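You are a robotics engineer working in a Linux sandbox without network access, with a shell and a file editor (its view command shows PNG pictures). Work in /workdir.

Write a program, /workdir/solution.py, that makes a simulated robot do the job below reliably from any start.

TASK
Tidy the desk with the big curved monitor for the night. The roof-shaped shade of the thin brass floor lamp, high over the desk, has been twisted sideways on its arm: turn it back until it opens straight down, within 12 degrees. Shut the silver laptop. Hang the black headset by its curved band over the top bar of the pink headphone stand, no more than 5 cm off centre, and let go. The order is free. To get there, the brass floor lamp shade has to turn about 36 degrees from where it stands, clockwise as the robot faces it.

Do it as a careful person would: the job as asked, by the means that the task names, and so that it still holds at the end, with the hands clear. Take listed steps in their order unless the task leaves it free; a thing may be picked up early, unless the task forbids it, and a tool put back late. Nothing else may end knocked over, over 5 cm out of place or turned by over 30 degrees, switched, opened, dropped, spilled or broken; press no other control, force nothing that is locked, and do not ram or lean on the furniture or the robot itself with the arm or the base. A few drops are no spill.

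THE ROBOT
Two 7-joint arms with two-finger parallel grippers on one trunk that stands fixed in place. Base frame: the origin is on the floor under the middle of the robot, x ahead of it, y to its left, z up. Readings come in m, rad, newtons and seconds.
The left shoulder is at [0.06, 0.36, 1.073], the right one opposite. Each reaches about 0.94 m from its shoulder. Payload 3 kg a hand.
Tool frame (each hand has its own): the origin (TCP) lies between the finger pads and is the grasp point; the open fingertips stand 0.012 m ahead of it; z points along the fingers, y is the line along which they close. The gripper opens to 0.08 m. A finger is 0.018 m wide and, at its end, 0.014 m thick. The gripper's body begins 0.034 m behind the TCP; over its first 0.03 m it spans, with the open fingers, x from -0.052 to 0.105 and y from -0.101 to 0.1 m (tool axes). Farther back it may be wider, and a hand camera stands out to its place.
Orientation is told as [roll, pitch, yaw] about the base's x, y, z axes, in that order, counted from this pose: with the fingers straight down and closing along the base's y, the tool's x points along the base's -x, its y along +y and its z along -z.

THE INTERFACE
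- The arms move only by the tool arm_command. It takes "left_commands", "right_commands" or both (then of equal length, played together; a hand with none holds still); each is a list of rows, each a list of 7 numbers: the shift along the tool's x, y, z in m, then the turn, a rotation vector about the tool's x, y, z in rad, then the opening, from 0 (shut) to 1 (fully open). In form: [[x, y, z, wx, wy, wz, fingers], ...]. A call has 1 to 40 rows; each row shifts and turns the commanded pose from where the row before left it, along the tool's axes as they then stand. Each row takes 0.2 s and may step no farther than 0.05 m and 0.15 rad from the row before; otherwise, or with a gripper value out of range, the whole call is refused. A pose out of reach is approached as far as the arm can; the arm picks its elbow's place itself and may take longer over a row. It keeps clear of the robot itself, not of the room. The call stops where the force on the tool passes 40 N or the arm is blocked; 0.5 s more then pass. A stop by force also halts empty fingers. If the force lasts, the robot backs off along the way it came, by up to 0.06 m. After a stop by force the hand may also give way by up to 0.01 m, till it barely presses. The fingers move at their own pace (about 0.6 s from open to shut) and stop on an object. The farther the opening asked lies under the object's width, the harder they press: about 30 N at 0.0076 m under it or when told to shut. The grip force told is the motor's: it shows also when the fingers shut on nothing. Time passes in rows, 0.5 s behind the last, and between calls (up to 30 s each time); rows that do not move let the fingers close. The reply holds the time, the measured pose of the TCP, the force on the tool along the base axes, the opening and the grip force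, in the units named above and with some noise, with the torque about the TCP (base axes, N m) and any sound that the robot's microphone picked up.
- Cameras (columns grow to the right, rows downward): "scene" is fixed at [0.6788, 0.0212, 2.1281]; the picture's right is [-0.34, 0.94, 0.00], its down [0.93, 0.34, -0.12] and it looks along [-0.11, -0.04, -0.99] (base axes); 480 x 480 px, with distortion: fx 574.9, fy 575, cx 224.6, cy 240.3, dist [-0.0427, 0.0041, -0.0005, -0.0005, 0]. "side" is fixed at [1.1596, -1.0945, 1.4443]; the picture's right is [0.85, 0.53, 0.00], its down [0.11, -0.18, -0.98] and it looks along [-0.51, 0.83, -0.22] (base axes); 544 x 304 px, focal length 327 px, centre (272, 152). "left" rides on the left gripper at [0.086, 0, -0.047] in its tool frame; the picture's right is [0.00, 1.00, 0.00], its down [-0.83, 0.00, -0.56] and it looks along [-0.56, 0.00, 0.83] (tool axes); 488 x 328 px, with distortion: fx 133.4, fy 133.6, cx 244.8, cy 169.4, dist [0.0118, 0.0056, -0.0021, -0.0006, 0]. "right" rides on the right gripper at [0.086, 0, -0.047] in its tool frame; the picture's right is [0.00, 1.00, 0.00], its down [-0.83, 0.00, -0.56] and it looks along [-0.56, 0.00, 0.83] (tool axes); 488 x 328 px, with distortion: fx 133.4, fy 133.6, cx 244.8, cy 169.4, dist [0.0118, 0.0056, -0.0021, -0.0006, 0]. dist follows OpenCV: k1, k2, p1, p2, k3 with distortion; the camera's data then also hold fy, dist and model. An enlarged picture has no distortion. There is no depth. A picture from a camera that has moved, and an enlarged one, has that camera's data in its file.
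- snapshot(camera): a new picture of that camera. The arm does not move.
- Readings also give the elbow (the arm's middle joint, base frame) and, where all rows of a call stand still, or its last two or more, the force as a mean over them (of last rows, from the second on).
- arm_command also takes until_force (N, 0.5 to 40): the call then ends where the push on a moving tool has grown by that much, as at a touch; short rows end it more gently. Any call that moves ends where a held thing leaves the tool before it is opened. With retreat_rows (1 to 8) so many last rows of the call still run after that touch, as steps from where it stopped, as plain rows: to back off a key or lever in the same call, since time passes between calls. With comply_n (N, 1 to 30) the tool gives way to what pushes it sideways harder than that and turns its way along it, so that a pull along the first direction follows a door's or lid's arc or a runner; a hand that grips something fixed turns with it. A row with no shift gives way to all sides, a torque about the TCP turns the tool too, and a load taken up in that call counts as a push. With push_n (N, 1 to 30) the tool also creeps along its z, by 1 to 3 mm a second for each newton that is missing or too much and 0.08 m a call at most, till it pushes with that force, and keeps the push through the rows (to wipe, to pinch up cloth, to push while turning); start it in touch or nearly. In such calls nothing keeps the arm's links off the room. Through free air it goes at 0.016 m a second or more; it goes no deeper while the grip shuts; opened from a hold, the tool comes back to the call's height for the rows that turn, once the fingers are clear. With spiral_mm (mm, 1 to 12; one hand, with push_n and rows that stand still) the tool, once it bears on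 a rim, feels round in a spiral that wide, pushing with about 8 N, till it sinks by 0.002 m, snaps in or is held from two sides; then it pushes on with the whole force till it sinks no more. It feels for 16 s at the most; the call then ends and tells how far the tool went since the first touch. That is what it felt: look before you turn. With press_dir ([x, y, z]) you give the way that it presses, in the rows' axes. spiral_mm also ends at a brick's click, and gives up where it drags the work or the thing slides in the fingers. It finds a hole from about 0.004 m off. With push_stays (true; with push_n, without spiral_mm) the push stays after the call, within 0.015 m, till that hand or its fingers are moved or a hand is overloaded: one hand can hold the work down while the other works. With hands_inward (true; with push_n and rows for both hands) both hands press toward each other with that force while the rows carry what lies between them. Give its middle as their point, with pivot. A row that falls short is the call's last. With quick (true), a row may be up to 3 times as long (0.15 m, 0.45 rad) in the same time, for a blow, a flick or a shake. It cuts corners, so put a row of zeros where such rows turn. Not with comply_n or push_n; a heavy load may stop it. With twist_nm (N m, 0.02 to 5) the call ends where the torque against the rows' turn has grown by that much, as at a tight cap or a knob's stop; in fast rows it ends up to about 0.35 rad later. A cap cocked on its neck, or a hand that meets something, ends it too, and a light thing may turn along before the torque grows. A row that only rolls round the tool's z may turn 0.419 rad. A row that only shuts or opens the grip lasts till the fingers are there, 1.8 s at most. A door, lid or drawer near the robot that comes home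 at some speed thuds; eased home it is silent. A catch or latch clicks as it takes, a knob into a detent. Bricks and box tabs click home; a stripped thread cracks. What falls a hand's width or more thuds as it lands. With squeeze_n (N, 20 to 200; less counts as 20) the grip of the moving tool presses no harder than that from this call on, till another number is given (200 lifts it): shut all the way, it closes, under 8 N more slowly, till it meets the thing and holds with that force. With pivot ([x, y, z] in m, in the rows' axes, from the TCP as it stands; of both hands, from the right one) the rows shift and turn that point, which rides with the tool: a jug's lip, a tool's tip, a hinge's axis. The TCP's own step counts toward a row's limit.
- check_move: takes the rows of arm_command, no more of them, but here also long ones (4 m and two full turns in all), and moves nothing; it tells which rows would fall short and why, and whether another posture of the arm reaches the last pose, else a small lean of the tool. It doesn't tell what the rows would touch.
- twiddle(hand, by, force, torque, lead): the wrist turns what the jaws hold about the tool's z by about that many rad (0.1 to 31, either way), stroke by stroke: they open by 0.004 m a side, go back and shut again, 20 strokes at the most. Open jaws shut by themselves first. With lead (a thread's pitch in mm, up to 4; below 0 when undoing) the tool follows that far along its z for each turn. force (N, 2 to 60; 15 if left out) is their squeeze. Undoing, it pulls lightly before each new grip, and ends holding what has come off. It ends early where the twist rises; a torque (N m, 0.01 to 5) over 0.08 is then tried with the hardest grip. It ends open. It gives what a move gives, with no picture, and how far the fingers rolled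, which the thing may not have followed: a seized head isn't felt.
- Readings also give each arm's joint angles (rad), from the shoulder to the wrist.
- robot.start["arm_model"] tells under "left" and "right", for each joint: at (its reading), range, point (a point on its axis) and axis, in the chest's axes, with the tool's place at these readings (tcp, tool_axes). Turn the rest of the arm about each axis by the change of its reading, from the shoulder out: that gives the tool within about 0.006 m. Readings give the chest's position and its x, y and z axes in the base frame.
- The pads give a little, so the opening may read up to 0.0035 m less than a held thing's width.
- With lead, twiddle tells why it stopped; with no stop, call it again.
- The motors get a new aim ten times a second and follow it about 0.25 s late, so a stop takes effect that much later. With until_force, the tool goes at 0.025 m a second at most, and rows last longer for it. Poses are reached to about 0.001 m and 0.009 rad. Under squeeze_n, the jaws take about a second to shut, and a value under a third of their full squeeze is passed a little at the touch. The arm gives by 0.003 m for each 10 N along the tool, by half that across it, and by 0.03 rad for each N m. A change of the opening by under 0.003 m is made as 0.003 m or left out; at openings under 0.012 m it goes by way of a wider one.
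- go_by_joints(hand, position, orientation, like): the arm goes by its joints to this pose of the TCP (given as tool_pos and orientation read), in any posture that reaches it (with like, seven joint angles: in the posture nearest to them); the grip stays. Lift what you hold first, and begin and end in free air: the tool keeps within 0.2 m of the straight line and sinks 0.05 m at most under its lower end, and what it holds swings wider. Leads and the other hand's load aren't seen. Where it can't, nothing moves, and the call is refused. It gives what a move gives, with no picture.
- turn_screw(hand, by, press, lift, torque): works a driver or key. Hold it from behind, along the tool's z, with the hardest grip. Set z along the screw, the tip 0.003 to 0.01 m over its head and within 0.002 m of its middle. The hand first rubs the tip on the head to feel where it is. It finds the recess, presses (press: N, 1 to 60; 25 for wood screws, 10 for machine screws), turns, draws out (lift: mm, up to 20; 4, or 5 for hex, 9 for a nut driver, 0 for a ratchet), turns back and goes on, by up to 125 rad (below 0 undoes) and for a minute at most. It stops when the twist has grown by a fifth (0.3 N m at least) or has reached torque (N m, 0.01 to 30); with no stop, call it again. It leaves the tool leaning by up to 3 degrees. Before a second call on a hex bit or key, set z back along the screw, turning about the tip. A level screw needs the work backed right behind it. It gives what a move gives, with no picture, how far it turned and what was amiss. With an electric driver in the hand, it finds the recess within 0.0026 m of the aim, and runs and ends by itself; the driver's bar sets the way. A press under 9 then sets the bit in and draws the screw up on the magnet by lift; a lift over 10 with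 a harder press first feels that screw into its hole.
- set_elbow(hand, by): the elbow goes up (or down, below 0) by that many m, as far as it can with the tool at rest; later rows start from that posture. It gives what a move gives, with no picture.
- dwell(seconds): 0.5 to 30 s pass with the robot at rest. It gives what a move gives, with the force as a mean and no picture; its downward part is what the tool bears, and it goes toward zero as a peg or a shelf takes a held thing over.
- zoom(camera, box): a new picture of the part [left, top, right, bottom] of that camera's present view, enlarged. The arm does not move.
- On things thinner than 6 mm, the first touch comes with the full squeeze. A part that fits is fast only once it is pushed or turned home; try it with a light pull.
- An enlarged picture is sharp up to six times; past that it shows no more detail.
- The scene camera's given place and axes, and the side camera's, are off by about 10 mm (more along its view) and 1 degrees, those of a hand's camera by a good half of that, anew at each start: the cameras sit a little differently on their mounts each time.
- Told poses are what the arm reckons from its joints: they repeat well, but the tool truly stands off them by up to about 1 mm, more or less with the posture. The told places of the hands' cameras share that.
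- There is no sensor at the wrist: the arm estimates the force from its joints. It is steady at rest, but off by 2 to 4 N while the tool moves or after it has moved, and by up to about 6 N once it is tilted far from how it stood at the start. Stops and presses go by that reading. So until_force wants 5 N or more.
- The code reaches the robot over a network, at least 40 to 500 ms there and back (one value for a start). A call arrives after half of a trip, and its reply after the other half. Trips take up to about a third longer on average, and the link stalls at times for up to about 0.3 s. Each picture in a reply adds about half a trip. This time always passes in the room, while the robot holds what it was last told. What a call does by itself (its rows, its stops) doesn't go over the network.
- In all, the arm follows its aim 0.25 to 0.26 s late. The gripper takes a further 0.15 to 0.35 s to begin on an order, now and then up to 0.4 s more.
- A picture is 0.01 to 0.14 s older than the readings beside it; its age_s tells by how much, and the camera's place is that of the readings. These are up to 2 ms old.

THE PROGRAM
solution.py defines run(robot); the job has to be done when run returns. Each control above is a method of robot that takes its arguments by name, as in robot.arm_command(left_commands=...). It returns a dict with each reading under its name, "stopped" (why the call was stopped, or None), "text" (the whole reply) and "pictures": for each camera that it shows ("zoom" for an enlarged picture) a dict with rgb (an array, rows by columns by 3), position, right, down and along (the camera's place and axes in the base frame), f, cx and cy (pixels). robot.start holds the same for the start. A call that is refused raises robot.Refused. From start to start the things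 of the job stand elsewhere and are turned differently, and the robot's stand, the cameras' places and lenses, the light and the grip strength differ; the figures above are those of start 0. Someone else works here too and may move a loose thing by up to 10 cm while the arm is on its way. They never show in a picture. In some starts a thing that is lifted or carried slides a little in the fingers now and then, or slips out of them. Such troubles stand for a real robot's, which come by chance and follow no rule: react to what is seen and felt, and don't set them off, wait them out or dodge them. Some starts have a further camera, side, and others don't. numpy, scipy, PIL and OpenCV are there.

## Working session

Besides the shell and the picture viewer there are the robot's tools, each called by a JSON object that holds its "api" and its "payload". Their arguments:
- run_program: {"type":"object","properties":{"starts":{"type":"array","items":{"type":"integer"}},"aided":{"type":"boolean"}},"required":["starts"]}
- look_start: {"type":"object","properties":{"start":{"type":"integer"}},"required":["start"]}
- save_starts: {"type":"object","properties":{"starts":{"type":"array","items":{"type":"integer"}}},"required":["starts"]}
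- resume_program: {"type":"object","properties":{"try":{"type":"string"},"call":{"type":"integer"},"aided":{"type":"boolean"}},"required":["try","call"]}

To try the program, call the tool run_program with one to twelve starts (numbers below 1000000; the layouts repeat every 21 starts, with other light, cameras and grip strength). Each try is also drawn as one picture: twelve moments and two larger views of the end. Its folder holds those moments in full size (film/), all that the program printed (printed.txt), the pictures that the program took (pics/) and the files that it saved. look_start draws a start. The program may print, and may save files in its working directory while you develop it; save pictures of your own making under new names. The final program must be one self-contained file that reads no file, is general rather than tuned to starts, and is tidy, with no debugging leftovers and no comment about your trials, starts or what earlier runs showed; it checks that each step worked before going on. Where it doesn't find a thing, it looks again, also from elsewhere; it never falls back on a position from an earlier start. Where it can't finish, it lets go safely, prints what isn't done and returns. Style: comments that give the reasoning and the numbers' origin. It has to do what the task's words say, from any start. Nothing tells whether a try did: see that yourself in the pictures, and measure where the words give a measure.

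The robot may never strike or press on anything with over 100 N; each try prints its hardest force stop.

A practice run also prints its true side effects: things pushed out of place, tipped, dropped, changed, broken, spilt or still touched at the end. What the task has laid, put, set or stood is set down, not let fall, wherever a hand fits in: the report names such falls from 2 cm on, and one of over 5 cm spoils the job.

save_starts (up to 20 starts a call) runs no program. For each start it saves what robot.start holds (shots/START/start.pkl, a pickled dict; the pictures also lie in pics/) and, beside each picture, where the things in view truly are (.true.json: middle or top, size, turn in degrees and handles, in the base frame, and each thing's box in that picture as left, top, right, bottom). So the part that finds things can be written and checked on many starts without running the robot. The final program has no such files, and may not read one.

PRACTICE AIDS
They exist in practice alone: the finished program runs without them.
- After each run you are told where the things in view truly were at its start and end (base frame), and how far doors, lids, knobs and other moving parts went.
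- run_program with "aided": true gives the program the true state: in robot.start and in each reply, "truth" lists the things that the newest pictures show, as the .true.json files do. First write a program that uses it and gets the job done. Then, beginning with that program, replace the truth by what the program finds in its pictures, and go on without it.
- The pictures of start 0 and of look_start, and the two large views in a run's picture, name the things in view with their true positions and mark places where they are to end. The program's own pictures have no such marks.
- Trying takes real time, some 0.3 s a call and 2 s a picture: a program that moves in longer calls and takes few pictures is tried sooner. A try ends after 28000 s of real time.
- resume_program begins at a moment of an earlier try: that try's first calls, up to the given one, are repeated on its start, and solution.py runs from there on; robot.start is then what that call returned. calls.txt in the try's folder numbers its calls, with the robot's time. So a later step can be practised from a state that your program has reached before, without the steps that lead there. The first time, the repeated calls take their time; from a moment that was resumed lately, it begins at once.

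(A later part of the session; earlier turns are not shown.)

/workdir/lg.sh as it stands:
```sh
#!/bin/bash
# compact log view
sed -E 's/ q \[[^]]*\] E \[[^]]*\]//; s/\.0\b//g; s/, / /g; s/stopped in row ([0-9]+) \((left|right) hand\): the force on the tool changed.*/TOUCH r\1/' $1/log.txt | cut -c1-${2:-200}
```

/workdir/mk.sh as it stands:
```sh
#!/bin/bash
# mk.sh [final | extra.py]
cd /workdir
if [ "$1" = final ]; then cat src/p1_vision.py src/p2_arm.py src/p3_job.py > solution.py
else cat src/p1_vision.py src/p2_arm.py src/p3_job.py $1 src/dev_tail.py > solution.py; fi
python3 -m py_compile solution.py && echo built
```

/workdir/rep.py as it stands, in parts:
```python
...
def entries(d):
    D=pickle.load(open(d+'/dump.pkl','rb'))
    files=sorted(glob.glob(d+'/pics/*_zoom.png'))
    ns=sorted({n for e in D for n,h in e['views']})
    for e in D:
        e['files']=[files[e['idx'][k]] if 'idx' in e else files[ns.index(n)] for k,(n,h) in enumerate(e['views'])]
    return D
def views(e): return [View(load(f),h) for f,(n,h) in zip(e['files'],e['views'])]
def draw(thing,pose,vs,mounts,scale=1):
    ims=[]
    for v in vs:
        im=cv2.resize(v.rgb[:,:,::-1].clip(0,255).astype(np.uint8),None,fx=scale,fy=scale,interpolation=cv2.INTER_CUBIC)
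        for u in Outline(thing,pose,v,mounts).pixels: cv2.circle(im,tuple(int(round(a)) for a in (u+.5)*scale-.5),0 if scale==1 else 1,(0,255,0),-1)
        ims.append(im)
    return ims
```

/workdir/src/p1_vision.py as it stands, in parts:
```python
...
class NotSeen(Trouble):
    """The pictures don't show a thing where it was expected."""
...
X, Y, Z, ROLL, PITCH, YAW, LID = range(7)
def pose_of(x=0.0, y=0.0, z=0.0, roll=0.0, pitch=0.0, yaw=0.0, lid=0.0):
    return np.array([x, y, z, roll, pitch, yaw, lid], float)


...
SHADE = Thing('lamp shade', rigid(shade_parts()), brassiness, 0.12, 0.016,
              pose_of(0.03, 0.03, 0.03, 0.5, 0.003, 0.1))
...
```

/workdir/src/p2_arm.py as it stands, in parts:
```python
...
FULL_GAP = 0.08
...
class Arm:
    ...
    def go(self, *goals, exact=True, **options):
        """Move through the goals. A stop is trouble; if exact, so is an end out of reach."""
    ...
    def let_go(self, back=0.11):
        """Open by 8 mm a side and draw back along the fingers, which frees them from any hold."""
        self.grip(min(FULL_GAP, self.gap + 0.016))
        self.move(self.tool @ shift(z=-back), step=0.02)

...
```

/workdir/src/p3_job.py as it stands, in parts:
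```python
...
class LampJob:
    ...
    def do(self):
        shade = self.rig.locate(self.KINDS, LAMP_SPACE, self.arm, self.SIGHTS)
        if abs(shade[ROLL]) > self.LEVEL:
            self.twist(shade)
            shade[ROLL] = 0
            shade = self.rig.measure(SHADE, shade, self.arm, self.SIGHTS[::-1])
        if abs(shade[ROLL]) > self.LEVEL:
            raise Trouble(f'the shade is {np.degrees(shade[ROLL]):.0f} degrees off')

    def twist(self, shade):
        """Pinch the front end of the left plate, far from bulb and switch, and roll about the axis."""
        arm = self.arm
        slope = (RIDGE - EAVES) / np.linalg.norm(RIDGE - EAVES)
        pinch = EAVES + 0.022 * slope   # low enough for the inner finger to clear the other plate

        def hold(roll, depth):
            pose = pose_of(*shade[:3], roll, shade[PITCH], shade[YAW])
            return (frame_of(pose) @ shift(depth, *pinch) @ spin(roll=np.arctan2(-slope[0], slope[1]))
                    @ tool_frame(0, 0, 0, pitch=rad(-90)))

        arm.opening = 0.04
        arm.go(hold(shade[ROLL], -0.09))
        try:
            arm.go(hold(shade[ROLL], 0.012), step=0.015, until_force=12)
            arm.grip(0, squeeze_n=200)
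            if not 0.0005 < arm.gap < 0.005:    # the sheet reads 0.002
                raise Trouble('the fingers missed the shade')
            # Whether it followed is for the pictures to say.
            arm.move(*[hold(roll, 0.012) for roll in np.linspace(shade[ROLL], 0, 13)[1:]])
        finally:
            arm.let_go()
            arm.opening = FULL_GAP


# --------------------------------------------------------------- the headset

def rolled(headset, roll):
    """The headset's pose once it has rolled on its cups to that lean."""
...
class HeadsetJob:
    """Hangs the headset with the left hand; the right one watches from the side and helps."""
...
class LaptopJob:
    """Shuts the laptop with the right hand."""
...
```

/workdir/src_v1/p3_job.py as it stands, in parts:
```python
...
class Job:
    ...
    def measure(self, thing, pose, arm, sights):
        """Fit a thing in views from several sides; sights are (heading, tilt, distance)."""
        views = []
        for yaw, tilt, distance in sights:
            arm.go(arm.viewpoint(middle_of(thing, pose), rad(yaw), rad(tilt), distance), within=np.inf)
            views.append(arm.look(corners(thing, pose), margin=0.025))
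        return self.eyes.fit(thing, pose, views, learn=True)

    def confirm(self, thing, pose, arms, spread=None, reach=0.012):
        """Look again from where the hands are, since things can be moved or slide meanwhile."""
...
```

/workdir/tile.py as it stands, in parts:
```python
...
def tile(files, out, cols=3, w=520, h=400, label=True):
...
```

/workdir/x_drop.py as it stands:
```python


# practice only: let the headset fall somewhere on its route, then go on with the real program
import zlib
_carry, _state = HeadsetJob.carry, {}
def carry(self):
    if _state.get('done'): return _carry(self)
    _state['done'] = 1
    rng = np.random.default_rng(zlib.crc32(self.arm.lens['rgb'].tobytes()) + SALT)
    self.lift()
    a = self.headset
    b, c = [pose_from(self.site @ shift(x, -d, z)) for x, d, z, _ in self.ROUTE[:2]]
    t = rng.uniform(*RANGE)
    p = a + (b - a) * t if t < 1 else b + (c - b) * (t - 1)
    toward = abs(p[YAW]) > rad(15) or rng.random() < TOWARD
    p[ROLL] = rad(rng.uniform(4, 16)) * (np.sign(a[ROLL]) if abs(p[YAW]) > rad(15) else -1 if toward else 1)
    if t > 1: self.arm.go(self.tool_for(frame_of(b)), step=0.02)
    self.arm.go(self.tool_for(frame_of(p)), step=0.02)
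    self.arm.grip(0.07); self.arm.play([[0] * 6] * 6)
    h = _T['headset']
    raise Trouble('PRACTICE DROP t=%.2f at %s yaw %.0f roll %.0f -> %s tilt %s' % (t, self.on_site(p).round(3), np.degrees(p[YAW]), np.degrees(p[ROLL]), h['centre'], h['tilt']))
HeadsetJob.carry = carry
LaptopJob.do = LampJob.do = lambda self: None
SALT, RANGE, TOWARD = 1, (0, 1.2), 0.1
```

{"api": "run_program", "payload": {"starts": [126,127,128,129,134,141], "aided": true}}

```text
start 126: the program ran to its end; ended at 329 s after 157 calls; force stops 0; side effects: none; picture: runs/030_start126/film.png
truly, at the start (base frame, m): brass floor lamp shade middle [0.711, 0.067, 1.32], turned to -36.0 degrees (shut -40.0, open 40.0); silver laptop lid middle [0.786, -0.242, 0.844], turned to 104.1 degrees (shut 0.0, open 130.0); headset middle [0.417, 0.048, 0.813], turned -9.0 degrees; headphone stand middle [0.528, 0.22, 0.812], turned -90.0 degrees
truly, at the end (base frame, m): brass floor lamp shade middle [0.71, 0.06, 1.322], turned to 0.1 degrees (shut -40.0, open 40.0); silver laptop lid middle [0.66, -0.175, 0.739], turned to -0.0 degrees (shut 0.0, open 130.0); headset middle [0.538, 0.219, 0.828], turned 90.0 degrees; headphone stand middle [0.528, 0.22, 0.812], turned -90.0 degrees
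truly, parts that move: brass floor lamp shade turns from -40 (shut) to 40 (open) degrees: -36 at the start, -36.2 to 0.1 on the way, 0.1 at the end; silver laptop lid turns from 0 (shut) to 130 (open) degrees: 104.1 at the start, -0 to 104.1 on the way, -0 at the end; brass floor lamp switch turns from -12 (shut) to 12 (open) degrees: -12 at the start, -12 to -12 on the way, -12 at the end; silver laptop power button slides from 0 (shut) to 2 (open) mm: -0 at the start, -0 to -0 on the way, -0 at the end; mist diffuser lid turns from 0 (shut) to 100 (open) degrees: -0 at the start, -0 to -0 on the way, -0 at the end; mist diffuser mist button slides from 0 (shut) to 2 (open) mm: -0 at the start, -0 to -0 on the way, -0 at the end
STALE headphone stand -0.014 -0.008
STALE laptop -0.075 0.05
Shutting the laptop: the laptop is no longer where it was
STALE lamp shade 0.034 -0.073
Levelling the shade: the fingers missed the shade
Done.

start 127: the program ran to its end; ended at 223 s after 147 calls; force stops 0; side effects: none; picture: runs/030_start127/film.png
truly, at the start (base frame, m): brass floor lamp shade middle [0.661, 0.017, 1.32], turned to -36.0 degrees (shut -40.0, open 40.0); silver laptop lid middle [0.736, -0.292, 0.844], turned to 104.1 degrees (shut 0.0, open 130.0); headset middle [0.407, 0.027, 0.813], turned 90.0 degrees; headphone stand middle [0.478, 0.17, 0.812], turned -90.0 degrees
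truly, at the end (base frame, m): brass floor lamp shade middle [0.656, 0.014, 1.322], turned to -0.3 degrees (shut -40.0, open 40.0); silver laptop lid middle [0.61, -0.225, 0.739], turned to -0.0 degrees (shut 0.0, open 130.0); headset middle [0.486, 0.169, 0.828], turned 90.0 degrees; headphone stand middle [0.478, 0.17, 0.812], turned -90.0 degrees
truly, parts that move: brass floor lamp shade turns from -40 (shut) to 40 (open) degrees: -36 at the start, -36.6 to -0.3 on the way, -0.3 at the end; silver laptop lid turns from 0 (shut) to 130 (open) degrees: 104.1 at the start, -0 to 104.9 on the way, -0 at the end; silver laptop power button slides from 0 (shut) to 2 (open) mm: -0 at the start, -0 to -0 on the way, -0 at the end; brass floor lamp switch turns from -12 (shut) to 12 (open) degrees: -12 at the start, -12 to -12 on the way, -12 at the end; mist diffuser lid turns from 0 (shut) to 100 (open) degrees: -0 at the start, -0 to -0 on the way, -0 at the end; mist diffuser mist button slides from 0 (shut) to 2 (open) mm: -0 at the start, -0 to -0 on the way, -0 at the end
STALE headphone stand -0.05 -0.053
STALE laptop -0.015 -0.004
STALE lamp shade -0.023 0.034
Levelling the shade: the fingers missed the shade
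Done.

start 128: the program ran to its end; ended at 277 s after 161 calls; force stops 0; side effects: none; picture: runs/030_start128/film.png
truly, at the start (base frame, m): brass floor lamp shade middle [0.661, 0.017, 1.32], turned to -36.0 degrees (shut -40.0, open 40.0); silver laptop lid middle [0.735, -0.292, 0.844], turned to 104.1 degrees (shut 0.0, open 130.0); headset middle [0.37, -0.046, 0.813], turned 0.0 degrees; headphone stand middle [0.478, 0.17, 0.812], turned -90.0 degrees
truly, at the end (base frame, m): brass floor lamp shade middle [0.66, 0.012, 1.322], turned to 0.8 degrees (shut -40.0, open 40.0); silver laptop lid middle [0.61, -0.225, 0.739], turned to -0.0 degrees (shut 0.0, open 130.0); headset middle [0.488, 0.169, 0.828], turned 90.0 degrees; headphone stand middle [0.478, 0.17, 0.812], turned -90.0 degrees
truly, parts that move: brass floor lamp shade turns from -40 (shut) to 40 (open) degrees: -36 at the start, -36 to 0.8 on the way, 0.8 at the end; silver laptop lid turns from 0 (shut) to 130 (open) degrees: 104.1 at the start, -0 to 104.3 on the way, -0 at the end; silver laptop power button slides from 0 (shut) to 2 (open) mm: -0 at the start, -0 to -0 on the way, -0 at the end; brass floor lamp switch turns from -12 (shut) to 12 (open) degrees: -12 at the start, -12 to -12 on the way, -12 at the end; mist diffuser lid turns from 0 (shut) to 100 (open) degrees: -0 at the start, -0 to -0 on the way, -0 at the end; mist diffuser mist button slides from 0 (shut) to 2 (open) mm: -0 at the start, -0 to -0 on the way, -0 at the end
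STALE headset 0.032 -0.037
Hanging the headset: the headset is no longer where it was
STALE laptop -0.033 0.023
Shutting the laptop: the laptop is no longer where it was
STALE lamp shade -0.009 0.018
Done.

start 129: the program ran to its end; ended at 314 s after 174 calls; force stops 0; side effects: none; picture: runs/030_start129/film.png
truly, at the start (base frame, m): brass floor lamp shade middle [0.611, -0.033, 1.32], turned to -36.0 degrees (shut -40.0, open 40.0); silver laptop lid middle [0.685, -0.342, 0.844], turned to 104.1 degrees (shut 0.0, open 130.0); headset middle [0.317, -0.054, 0.813], turned 175.0 degrees; headphone stand middle [0.428, 0.12, 0.812], turned -90.0 degrees
truly, at the end (base frame, m): brass floor lamp shade middle [0.606, 0.008, 1.322], turned to -1.7 degrees (shut -40.0, open 40.0); silver laptop lid middle [0.56, -0.275, 0.739], turned to -0.0 degrees (shut 0.0, open 130.0); headset middle [0.438, 0.121, 0.828], turned -89.0 degrees; headphone stand middle [0.428, 0.12, 0.812], turned -90.0 degrees
truly, parts that move: brass floor lamp shade turns from -40 (shut) to 40 (open) degrees: -36 at the start, -40 to -1.7 on the way, -1.7 at the end; silver laptop lid turns from 0 (shut) to 130 (open) degrees: 104.1 at the start, -0 to 104.1 on the way, -0 at the end; brass floor lamp switch turns from -12 (shut) to 12 (open) degrees: -12 at the start, -12 to -12 on the way, -12 at the end; silver laptop power button slides from 0 (shut) to 2 (open) mm: -0 at the start, -0 to -0 on the way, -0 at the end; mist diffuser lid turns from 0 (shut) to 100 (open) degrees: -0 at the start, -0 to -0 on the way, -0 at the end; mist diffuser mist button slides from 0 (shut) to 2 (open) mm: -0 at the start, -0 to -0 on the way, -0 at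 the end
STALE headset 0.032 0.01
Hanging the headset: the headset is no longer where it was
STALE laptop -0.027 0.071
Shutting the laptop: the laptop is no longer where it was
STALE lamp shade 0.006 0.025
Levelling the shade: the fingers missed the shade
Done.

start 134: the program ran to its end; ended at 267 s after 150 calls; force stops 0; side effects: none; picture: runs/030_start134/film.png
truly, at the start (base frame, m): brass floor lamp shade middle [0.661, -0.083, 1.32], turned to -36.0 degrees (shut -40.0, open 40.0); silver laptop lid middle [0.736, -0.392, 0.844], turned to 104.1 degrees (shut 0.0, open 130.0); headset middle [0.359, -0.178, 0.813], turned 178.0 degrees; headphone stand middle [0.478, 0.07, 0.812], turned -90.0 degrees
truly, at the end (base frame, m): brass floor lamp shade middle [0.66, -0.091, 1.322], turned to -0.2 degrees (shut -40.0, open 40.0); silver laptop lid middle [0.61, -0.325, 0.739], turned to -0.0 degrees (shut 0.0, open 130.0); headset middle [0.488, 0.069, 0.828], turned -91.0 degrees; headphone stand middle [0.477, 0.07, 0.812], turned -90.0 degrees
truly, parts that move: brass floor lamp shade turns from -40 (shut) to 40 (open) degrees: -36 at the start, -36.5 to -0.2 on the way, -0.2 at the end; silver laptop lid turns from 0 (shut) to 130 (open) degrees: 104.1 at the start, -0 to 104.3 on the way, -0 at the end; silver laptop power button slides from 0 (shut) to 2 (open) mm: -0 at the start, -0 to -0 on the way, -0 at the end; brass floor lamp switch turns from -12 (shut) to 12 (open) degrees: -12 at the start, -12 to -12 on the way, -12 at the end; mist diffuser lid turns from 0 (shut) to 100 (open) degrees: -0 at the start, -0 to -0 on the way, -0 at the end; mist diffuser mist button slides from 0 (shut) to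 2 (open) mm: -0 at the start, -0 to -0 on the way, -0 at the end
STALE headphone stand -0.043 0.058
STALE laptop -0.01 -0.016
STALE lamp shade -0.071 0.06
Levelling the shade: the fingers missed the shade
Done.

start 141: the program ran to its end; ended at 307 s after 173 calls; force stops 0; side effects: none; picture: runs/030_start141/film.png
truly, at the start (base frame, m): brass floor lamp shade middle [0.711, 0.017, 1.32], turned to -36.0 degrees (shut -40.0, open 40.0); silver laptop lid middle [0.785, -0.292, 0.844], turned to 104.1 degrees (shut 0.0, open 130.0); headset middle [0.5, -0.01, 0.813], turned 180.0 degrees; headphone stand middle [0.528, 0.17, 0.812], turned -90.0 degrees
truly, at the end (base frame, m): brass floor lamp shade middle [0.71, 0.01, 1.322], turned to 0.6 degrees (shut -40.0, open 40.0); silver laptop lid middle [0.66, -0.226, 0.739], turned to -0.0 degrees (shut 0.0, open 130.0); headset middle [0.538, 0.17, 0.828], turned -90.0 degrees; headphone stand middle [0.528, 0.17, 0.812], turned -90.0 degrees
truly, parts that move: brass floor lamp shade turns from -40 (shut) to 40 (open) degrees: -36 at the start, -36.3 to 0.6 on the way, 0.6 at the end; silver laptop lid turns from 0 (shut) to 130 (open) degrees: 104.1 at the start, -0 to 104.3 on the way, -0 at the end; brass floor lamp switch turns from -12 (shut) to 12 (open) degrees: -12 at the start, -12 to -12 on the way, -12 at the end; silver laptop power button slides from 0 (shut) to 2 (open) mm: -0 at the start, -0 to -0 on the way, -0 at the end; mist diffuser lid turns from 0 (shut) to 100 (open) degrees: -0 at the start, -0 to -0 on the way, -0 at the end; mist diffuser mist button slides from 0 (shut) to 2 (open) mm: -0 at the start, -0 to -0 on the way, -0 at the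 end
STALE headset -0.022 0.02
Hanging the headset: the headset is no longer where it was
STALE laptop -0.096 0.003
Shutting the laptop: the laptop is no longer where it was
STALE lamp shade 0.06 0.058
Levelling the shade: the fingers missed the shade
Done.
```

```bash
cd /workdir && ls runs | tail -8 && tail -5 solution.py | cut -c1-120 && grep -n "turns=" src/*.py && ./lg.sh runs/030_start129 210 | awk '/STALE lamp/{f=1} f' | head -40
```

```text
029_start115
029_start116
030_start126
030_start127
030_start128
030_start129
030_start134
030_start141
def run(robot):
    _R['spy'] = Spy(robot)
    try: _run(_R['spy'])
    except Exception: log(traceback.format_exc()); raise
    finally: pickle.dump(_dump, open('dump.pkl', 'wb'))
src/p2_arm.py:210:    def measure(self, thing, pose, arm, sights, turns=(0,)):
src/p3_job.py:144:                                     turns=range(-180, 180, 30))
PRINT STALE lamp shade 0.006 0.025
  #135 L 3 {} t 246.3 [0.4298 0.0873 1.2886] [89 -83 -99] F [1.2 1 0.2] gap 0.0399  
  #136 L 7 {'until_force': 12} t 251.1 [0.5273 0.0703 1.2884] [89 -83 -99] F [-3.4 1.5 1.2] gap 0.0398  
  #137 L 1 {'squeeze_n': 200} t 252.3 [0.5285 0.0698 1.2867] [88 -83 -98] F [-2.2 -0.1 -3.7] gap 0  
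  #138 L 1 {} t 254.1 [0.5271 0.0711 1.2869] [88 -83 -98] F [-4.5 2.7 1.3] gap 0.0158  
  #139 L 6 {} t 256 [0.4216 0.0891 1.2878] [90 -83 -100] F [2 0.2 -0.4] gap 0.0161  
PRINT Levelling the shade: the fingers missed the shade
  #140 L 12 {} t 259.2 [0.3001 0.2202 1.3499] [-0 -0 -0] F [0.6 0.5 -0.1] gap 0.08  
  #141 L 6 {} t 261.1 [0.2998 0.2196 1.3499] [0 -45 0] F [1.4 -0.2 0.2] gap 0.08  
  #142 R 6 {} t 263 [0.2998 -0.4199 1.3501] [-0 -45 0] F [2.2 1.7 0.1] gap 0.08  
  #145 L 6 {} t 265.3 [0.2996 0.2209 1.3506] [-0 -0 -0] F [-0.5 -0.2 -0.8] gap 0.08  
  #146 R 6 {} t 267.2 [0.2994 -0.4201 1.3498] [-0 -0 0] F [0.8 0.4 -0.8] gap 0.08  
SEARCH SHADE [143 144] [0.7  0.67] err [9.3 38.4 0.3 0.1 0 -11.8 0]  pose [509.3 31.4 1310.3 -39.8 0 -11.8 0] 1.7s
  #147 L 8 {} t 271.4 [0.4368 0.1456 1.4557] [0 -46 -35] F [0.7 0 -0.1] gap 0.08  
  #149 L 6 {} t 273.6 [0.398 -0.0456 1.4558] [-0 -46 12] F [2.1 -0.1 0.6] gap 0.08  
  #151 L 5 {} t 275.7 [0.3737 0.0422 1.3405] [-0 -71 -8] F [2.3 0.2 -1.7] gap 0.08  
FIT SHADE [148 150 152] [0.57 0.87 0.94] err [6 38.1 -0.6 -0.8 -0.1 -11.7 0]  moved [-3.3 -0.3 -0.9 -0.9 -0.1 0.2 0] mounts [6.7 -4.5 2.7 -9.9 -2 -10.3 0.4 -3.2 1.4 -9.9 1.9 4.2]
  #153 L 3 {} t 277.5 [0.4237 0.0815 1.2885] [88 -83 -100] F [1.4 -0.6 0.7] gap 0.04  
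  #154 L 7 {'until_force': 12} t 282.3 [0.5244 0.059 1.2888] [92 -83 -103] F [1.4 0.5 -0.9] gap 0.04  
  #155 L 1 {'squeeze_n': 200} t 284 [0.5241 0.0595 1.2888] [91 -82 -103] F [1.2 1.3 0] gap 0.0019  
  #156 L 12 {} t 287.2 [0.5248 0.0634 1.3132] [90 -43 -102] F [2 -5.4 -2.5] gap 0.0021  
  #157 L 1 {} t 288.7 [0.5256 0.0637 1.3136] [90 -44 -102] F [0.9 -0.1 -2.2] gap 0.018  
  #158 L 6 {} t 290.5 [0.4183 0.0882 1.3127] [90 -43 -102] F [2.3 0.7 -1.5] gap 0.018  
  #159 L 7 {} t 292.8 [0.3692 0.0474 1.3521] [0 -71 -8] F [1.6 -0.9 -0.7] gap 0.0796  
  #161 L 4 {} t 294.5 [0.3921 -0.0391 1.47] [0 -46 12] F [1.2 0.6 -0.7] gap 0.0796  
  #163 L 6 {} t 296.6 [0.4336 0.1498 1.4674] [1 -47 -36] F [0.8 -0.3 -1] gap 0.0796  
FIT SHADE [160 162 164] [0.98 0.76 0.77] err [5.3 38.9 -0.2 -0.4 -0.1 -11.9 0]  moved [-0.7 -3.3 0.4 -2.1 0 -0.2 0] mounts [6.4 -4.3 3.2 -10.2 -2.8 -12.1 0.4 -3.2 1.4 -9.9 1.9 4.2]
  #165 L 8 {} t 299.3 [0.2983 0.2202 1.3517] [0 0 0] F [2 0.5 -0.4] gap 0.0796  
  #166 L 9 {} t 302 [0.3376 0.0551 1.0752] [0 -11 35] F [1.3 0.1 -0.3] gap 0.0796  
  #168 L 14 {} t 305.7 [0.3937 0.2156 1.0592] [0 -11 -70] F [-0.9 0 0.6] gap 0.0796  
FIT STAND [167 169] [0.61 0.73] err [0.3 -0.1 -1.4 0.2 -0.2 0.1 0]  moved [1.1 -0.5 -1 0.3 -0.1 0.2 0] mounts [7.3 -4.2 2.8 -9.7 -1.1 -11.3 0.4 -3.2 1.4 -9.9 1.9 4.2]
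  #170 L 9 {} t 308.5 [0.4012 0.1196 1.1309] [0 6 0] F [1.4 -0.5 -1.2] gap 0.0796  
  #172 L 9 {} t 311.2 [0.4186 0.1758 1.1272] [-0 2 -71] F [0.9 0 0.3] gap 0.0796  
FIT LOOSE_HEADSET [171 173] [0.86 0.88] err [-0.1 -0.6 -2.2 0.2 -1.4 0 0] ('tilt' 1) moved [-0.2 -0.3 -1.3 0.1 0 0.4 0] mounts [6.8 -4.4 2.7 -10 -0.9 -11.4 0.4 -3.2 1.4 -9.9 1.9 4.2]
  #174 L 9 {} t 314.1 [0.2989 0.2191 1.3501] [-0 -0 1] F [2 0.7 -0.9] gap 0.0796  
PRINT Done.
```

```bash
cd /workdir && python3 - <<'E'
p='src/p3_job.py'
s=open(p).read()
s=s.replace("""        arm.go(hold(shade[ROLL], -0.09))
        try:
""","""        arm.go(hold(shade[ROLL], -0.09))
        # The lamp swings aside at a light touch, so the plate has to be well between the fingers.
        if np.linalg.norm((self.rig.confirm(SHADE, [shade], [arm]) - shade)[[Y, Z]]) > 0.008:
            raise NotSeen('the lamp has been moved')
        try:
""")
open(p,'w').write(s)
E
cat > x_lamp.py <<'E'


LaptopJob.do = HeadsetJob.do = lambda self: None
E
./mk.sh x_lamp.py
```

```text
built
```

{"api": "run_program", "payload": {"starts": [147,150,154,155], "aided": true}}

```text
start 147: the program ran to its end; ended at 52 s after 34 calls; force stops 0; side effects: none; picture: runs/031_start147/film.png
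truly, at the start (base frame, m): brass floor lamp shade middle [0.711, 0.067, 1.32], turned to -36.0 degrees (shut -40.0, open 40.0); silver laptop lid middle [0.786, -0.242, 0.844], turned to 104.1 degrees (shut 0.0, open 130.0); headset middle [0.417, 0.048, 0.813], turned -9.0 degrees; headphone stand middle [0.528, 0.22, 0.812], turned -90.0 degrees
truly, at the end (base frame, m): brass floor lamp shade middle [0.709, 0.062, 1.322], turned to 0.3 degrees (shut -40.0, open 40.0); silver laptop lid middle [0.786, -0.242, 0.844], turned to 104.1 degrees (shut 0.0, open 130.0); headset middle [0.417, 0.048, 0.813], turned -9.0 degrees; headphone stand middle [0.528, 0.22, 0.812], turned -90.0 degrees
truly, parts that move: brass floor lamp shade turns from -40 (shut) to 40 (open) degrees: -36 at the start, -36.6 to 0.3 on the way, 0.3 at the end; silver laptop lid turns from 0 (shut) to 130 (open) degrees: 104.1 at the start, 104.1 to 104.1 on the way, 104.1 at the end; brass floor lamp switch turns from -12 (shut) to 12 (open) degrees: -12 at the start, -12 to -12 on the way, -12 at the end
Done.

start 150: the program ran to its end; ended at 58 s after 34 calls; force stops 0; side effects: none; picture: runs/031_start150/film.png
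truly, at the start (base frame, m): brass floor lamp shade middle [0.611, -0.033, 1.32], turned to -36.0 degrees (shut -40.0, open 40.0); silver laptop lid middle [0.686, -0.342, 0.844], turned to 104.1 degrees (shut 0.0, open 130.0); headset middle [0.317, -0.054, 0.813], turned 175.0 degrees; headphone stand middle [0.428, 0.12, 0.812], turned -90.0 degrees; brass floor lamp switch middle [0.741, -0.04, 1.337], turned to -12.0 degrees (shut -12.0, open 12.0)
truly, at the end (base frame, m): brass floor lamp shade middle [0.609, -0.034, 1.322], turned to 0.2 degrees (shut -40.0, open 40.0); silver laptop lid middle [0.686, -0.342, 0.844], turned to 104.1 degrees (shut 0.0, open 130.0); headset middle [0.317, -0.054, 0.813], turned 175.0 degrees; headphone stand middle [0.428, 0.12, 0.812], turned -90.0 degrees
truly, parts that move: brass floor lamp shade turns from -40 (shut) to 40 (open) degrees: -36 at the start, -36.4 to 0.2 on the way, 0.2 at the end; silver laptop lid turns from 0 (shut) to 130 (open) degrees: 104.1 at the start, 104.1 to 104.1 on the way, 104.1 at the end; brass floor lamp switch turns from -12 (shut) to 12 (open) degrees: -12 at the start, -12 to -12 on the way, -12 at the end
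Done.

start 154: the program ran to its end; ended at 51 s after 34 calls; force stops 0; side effects: none; picture: runs/031_start154/film.png
truly, at the start (base frame, m): brass floor lamp shade middle [0.61, -0.083, 1.32], turned to -36.0 degrees (shut -40.0, open 40.0); silver laptop lid middle [0.685, -0.392, 0.844], turned to 104.1 degrees (shut 0.0, open 130.0); headset middle [0.355, -0.051, 0.813], turned 84.0 degrees; headphone stand middle [0.428, 0.07, 0.812], turned -90.0 degrees
truly, at the end (base frame, m): brass floor lamp shade middle [0.61, -0.09, 1.322], turned to -0.5 degrees (shut -40.0, open 40.0); silver laptop lid middle [0.685, -0.392, 0.844], turned to 104.1 degrees (shut 0.0, open 130.0); headset middle [0.355, -0.051, 0.813], turned 84.0 degrees; headphone stand middle [0.428, 0.07, 0.812], turned -90.0 degrees
truly, parts that move: brass floor lamp shade turns from -40 (shut) to 40 (open) degrees: -36 at the start, -36.2 to -0.5 on the way, -0.5 at the end; silver laptop lid turns from 0 (shut) to 130 (open) degrees: 104.1 at the start, 104.1 to 104.1 on the way, 104.1 at the end; brass floor lamp switch turns from -12 (shut) to 12 (open) degrees: -12 at the start, -12 to -12 on the way, -12 at the end
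Done.

start 155: the program ran to its end; ended at 59 s after 34 calls; force stops 0; side effects: none; picture: runs/031_start155/film.png
truly, at the start (base frame, m): brass floor lamp shade middle [0.66, -0.083, 1.32], turned to -36.0 degrees (shut -40.0, open 40.0); silver laptop lid middle [0.735, -0.392, 0.844], turned to 104.1 degrees (shut 0.0, open 130.0); headset middle [0.359, -0.178, 0.813], turned 178.0 degrees; headphone stand middle [0.478, 0.07, 0.812], turned -90.0 degrees
truly, at the end (base frame, m): brass floor lamp shade middle [0.66, -0.09, 1.322], turned to -0.4 degrees (shut -40.0, open 40.0); silver laptop lid middle [0.735, -0.392, 0.844], turned to 104.1 degrees (shut 0.0, open 130.0); headset middle [0.359, -0.178, 0.813], turned 178.0 degrees; headphone stand middle [0.478, 0.07, 0.812], turned -90.0 degrees
truly, parts that move: brass floor lamp shade turns from -40 (shut) to 40 (open) degrees: -36 at the start, -36 to -0.4 on the way, -0.4 at the end; silver laptop lid turns from 0 (shut) to 130 (open) degrees: 104.1 at the start, 104.1 to 104.1 on the way, 104.1 at the end; brass floor lamp switch turns from -12 (shut) to 12 (open) degrees: -12 at the start, -12 to -12 on the way, -12 at the end
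Done.
```

```bash
cd /workdir && grep -h "CONFIRM SHADE\|FIT SHADE" runs/031*/log.txt | sed -E 's/(mounts|pose).*//' | cut -c1-150; cat > t5.py <<'E'
from rep import *
ims=[]
for d in sorted(glob.glob('runs/031*')):
    e=[x for x in entries(d) if x['kind']=='confirm' and x['T']=='SHADE'][0]
    ims+=draw(SHADE,e['pose'],views(e),e['mounts'][0])
tile(ims,'view/a.png',2,500,340)
E
python3 t5.py
```

```text
FIT SHADE [16, 18, 20] [0.61 0.89 0.54] err [1.3, -5.2, 12.8, -0.7, -0.2, -0.1, 0.0]  moved [5.5, -8.1, 10.3, -2.7, -0.2, -1.4, 0.0] 
CONFIRM SHADE [22] [0.93] err [-5.0, -5.2, 8.9, -0.1, -0.2, -0.2, 0.0]  
FIT SHADE [29, 31, 33] [0.93 0.85 0.78] err [1.5, 0.4, 10.2, 0.3, -0.1, -0.3, 0.0]  moved [-0.7, 6.6, -2.6, 0.6, 0.1, -0.2, 0.0] 
FIT SHADE [16, 18, 20] [0.53 0.88 0.6 ] err [3.7, -2.0, 10.3, -0.4, 0.1, -0.2, 0.0]  moved [5.4, -7.6, 18.3, -1.4, 0.1, 0.0, 0.0] 
CONFIRM SHADE [22] [0.81] err [4.2, -4.4, 12.6, 0.3, 0.0, -1.3, 0.0]  
FIT SHADE [29, 31, 33] [0.93 0.83 0.81] err [3.6, 2.8, 11.3, -0.6, 0.1, -1.4, 0.0]  moved [-1.1, 8.8, 1.0, -0.4, 0.0, -1.2, 0.0] 
FIT SHADE [16, 18, 20] [0.6  0.88 0.6 ] err [2.2, 1.0, 0.3, -0.1, 0.0, 0.1, 0.0]  moved [-7.0, -9.2, 8.3, -0.7, 0.0, 0.7, 0.0] 
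CONFIRM SHADE [22] [0.97] err [3.9, -0.1, 1.5, 0.0, 0.1, 0.0, 0.0]  
FIT SHADE [29, 31, 33] [0.94 0.83 0.89] err [2.9, 0.3, 3.4, -0.4, 0.0, -0.1, 0.0]  moved [0.7, -0.6, 3.1, -0.9, -0.0, -0.2, 0.0] 
FIT SHADE [16, 18, 20] [0.6  0.8  0.61] err [1.7, -0.9, 0.9, -0.2, 0.0, 0.3, 0.0]  moved [-5.0, -5.9, 3.8, 0.3, 0.1, 0.1, 0.0] 
CONFIRM SHADE [22] [0.95] err [1.1, -1.0, 0.8, -0.6, 0.0, -0.2, 0.0]  
FIT SHADE [29, 31, 33] [0.94 0.8  0.94] err [2.4, -0.3, 2.0, -0.7, 0.0, 0.1, 0.0]  moved [0.7, 0.6, 1.1, -1.1, 0.0, -0.2, 0.0] 
```

View /workdir/view/a.png

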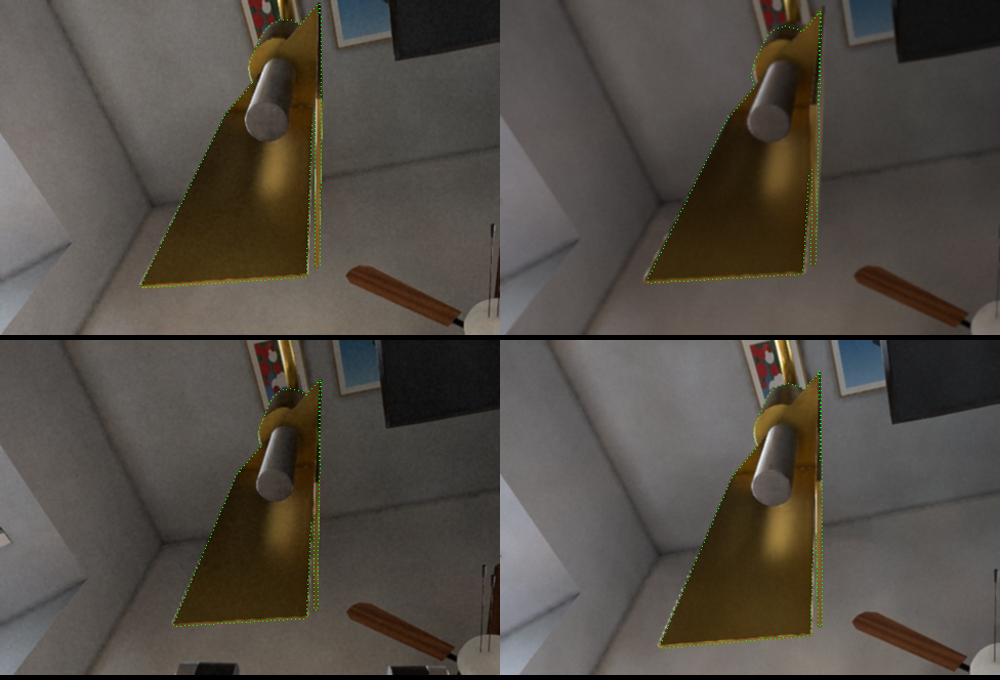

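```bash
cd /workdir && python3 - <<'E'
p='src/p3_job.py'
s=open(p).read()
s=s.replace("""        # The lamp swings aside at a light touch, so the plate has to be well between the fingers.
        if np.linalg.norm((self.rig.confirm(SHADE, [shade], [arm]) - shade)[[Y, Z]]) > 0.008:
            raise NotSeen('the lamp has been moved')
        try:
            arm.go(hold(shade[ROLL], 0.012), step=0.015, until_force=12)
""","""        # The lamp swings aside at a light touch, so the plate has to be well between the fingers.
        shade = self.rig.confirm(SHADE, [shade], [arm])
        try:
            arm.go(hold(shade[ROLL], -0.05), hold(shade[ROLL], 0.012), step=0.015, until_force=12)
""")
s=s.replace("""            self.twist(shade)
            shade[ROLL] = 0
            shade = self.rig.measure(SHADE, shade, self.arm, self.SIGHTS[::-1])
""","""            shade = self.rig.measure(SHADE, self.twist(shade), self.arm, self.SIGHTS[::-1])
""")
s=s.replace("""        \"\"\"Pinch the front end of the left plate, far from bulb and switch, and roll about the axis.\"\"\"
""","""        \"\"\"Pinch the front end of the left plate, far from bulb and switch, and roll it about the axis.

        Tells the pose that the shade should now have.
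        \"\"\"
""")
s=s.replace("""            arm.let_go()
            arm.opening = FULL_GAP


# --------------------------------------------------------------- the headset
""","""            arm.let_go()
            arm.opening = FULL_GAP
        return shade - pose_of(roll=shade[ROLL])


# --------------------------------------------------------------- the headset
""")
open(p,'w').write(s)
E
sed -n 20,62p src/p3_job.py; sed -i 's/^SALT, RANGE, TOWARD = .*/SALT, RANGE, TOWARD = 2, (0.1, 2.0), 0.15/' x_drop.py; sed -i 's/^LaptopJob.do = LampJob.do = .*/#&/' x_drop.py; ./mk.sh x_drop.py
```

```text
                best, self.rig.overhead = rough.support.mean(), corners(SHADE, rough.pose)
            if best > FOUND:
                return

    def do(self):
        shade = self.rig.locate(self.KINDS, LAMP_SPACE, self.arm, self.SIGHTS)
        if abs(shade[ROLL]) > self.LEVEL:
            shade = self.rig.measure(SHADE, self.twist(shade), self.arm, self.SIGHTS[::-1])
        if abs(shade[ROLL]) > self.LEVEL:
            raise Trouble(f'the shade is {np.degrees(shade[ROLL]):.0f} degrees off')

    def twist(self, shade):
        """Pinch the front end of the left plate, far from bulb and switch, and roll it about the axis.

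        Tells the pose that the shade should now have.
        """
        arm = self.arm
        slope = (RIDGE - EAVES) / np.linalg.norm(RIDGE - EAVES)
        pinch = EAVES + 0.022 * slope   # low enough for the inner finger to clear the other plate

        def hold(roll, depth):
            pose = pose_of(*shade[:3], roll, shade[PITCH], shade[YAW])
            return (frame_of(pose) @ shift(depth, *pinch) @ spin(roll=np.arctan2(-slope[0], slope[1]))
                    @ tool_frame(0, 0, 0, pitch=rad(-90)))

        arm.opening = 0.04
        arm.go(hold(shade[ROLL], -0.09))
        # The lamp swings aside at a light touch, so the plate has to be well between the fingers.
        shade = self.rig.confirm(SHADE, [shade], [arm])
        try:
            arm.go(hold(shade[ROLL], -0.05), hold(shade[ROLL], 0.012), step=0.015, until_force=12)
            arm.grip(0, squeeze_n=200)
            if not 0.0005 < arm.gap < 0.005:    # the sheet reads 0.002
                raise Trouble('the fingers missed the shade')
            # Whether it followed is for the pictures to say.
            arm.move(*[hold(roll, 0.012) for roll in np.linspace(shade[ROLL], 0, 13)[1:]])
        finally:
            arm.let_go()
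            arm.opening = FULL_GAP
        return shade - pose_of(roll=shade[ROLL])


# --------------------------------------------------------------- the headset
built
```

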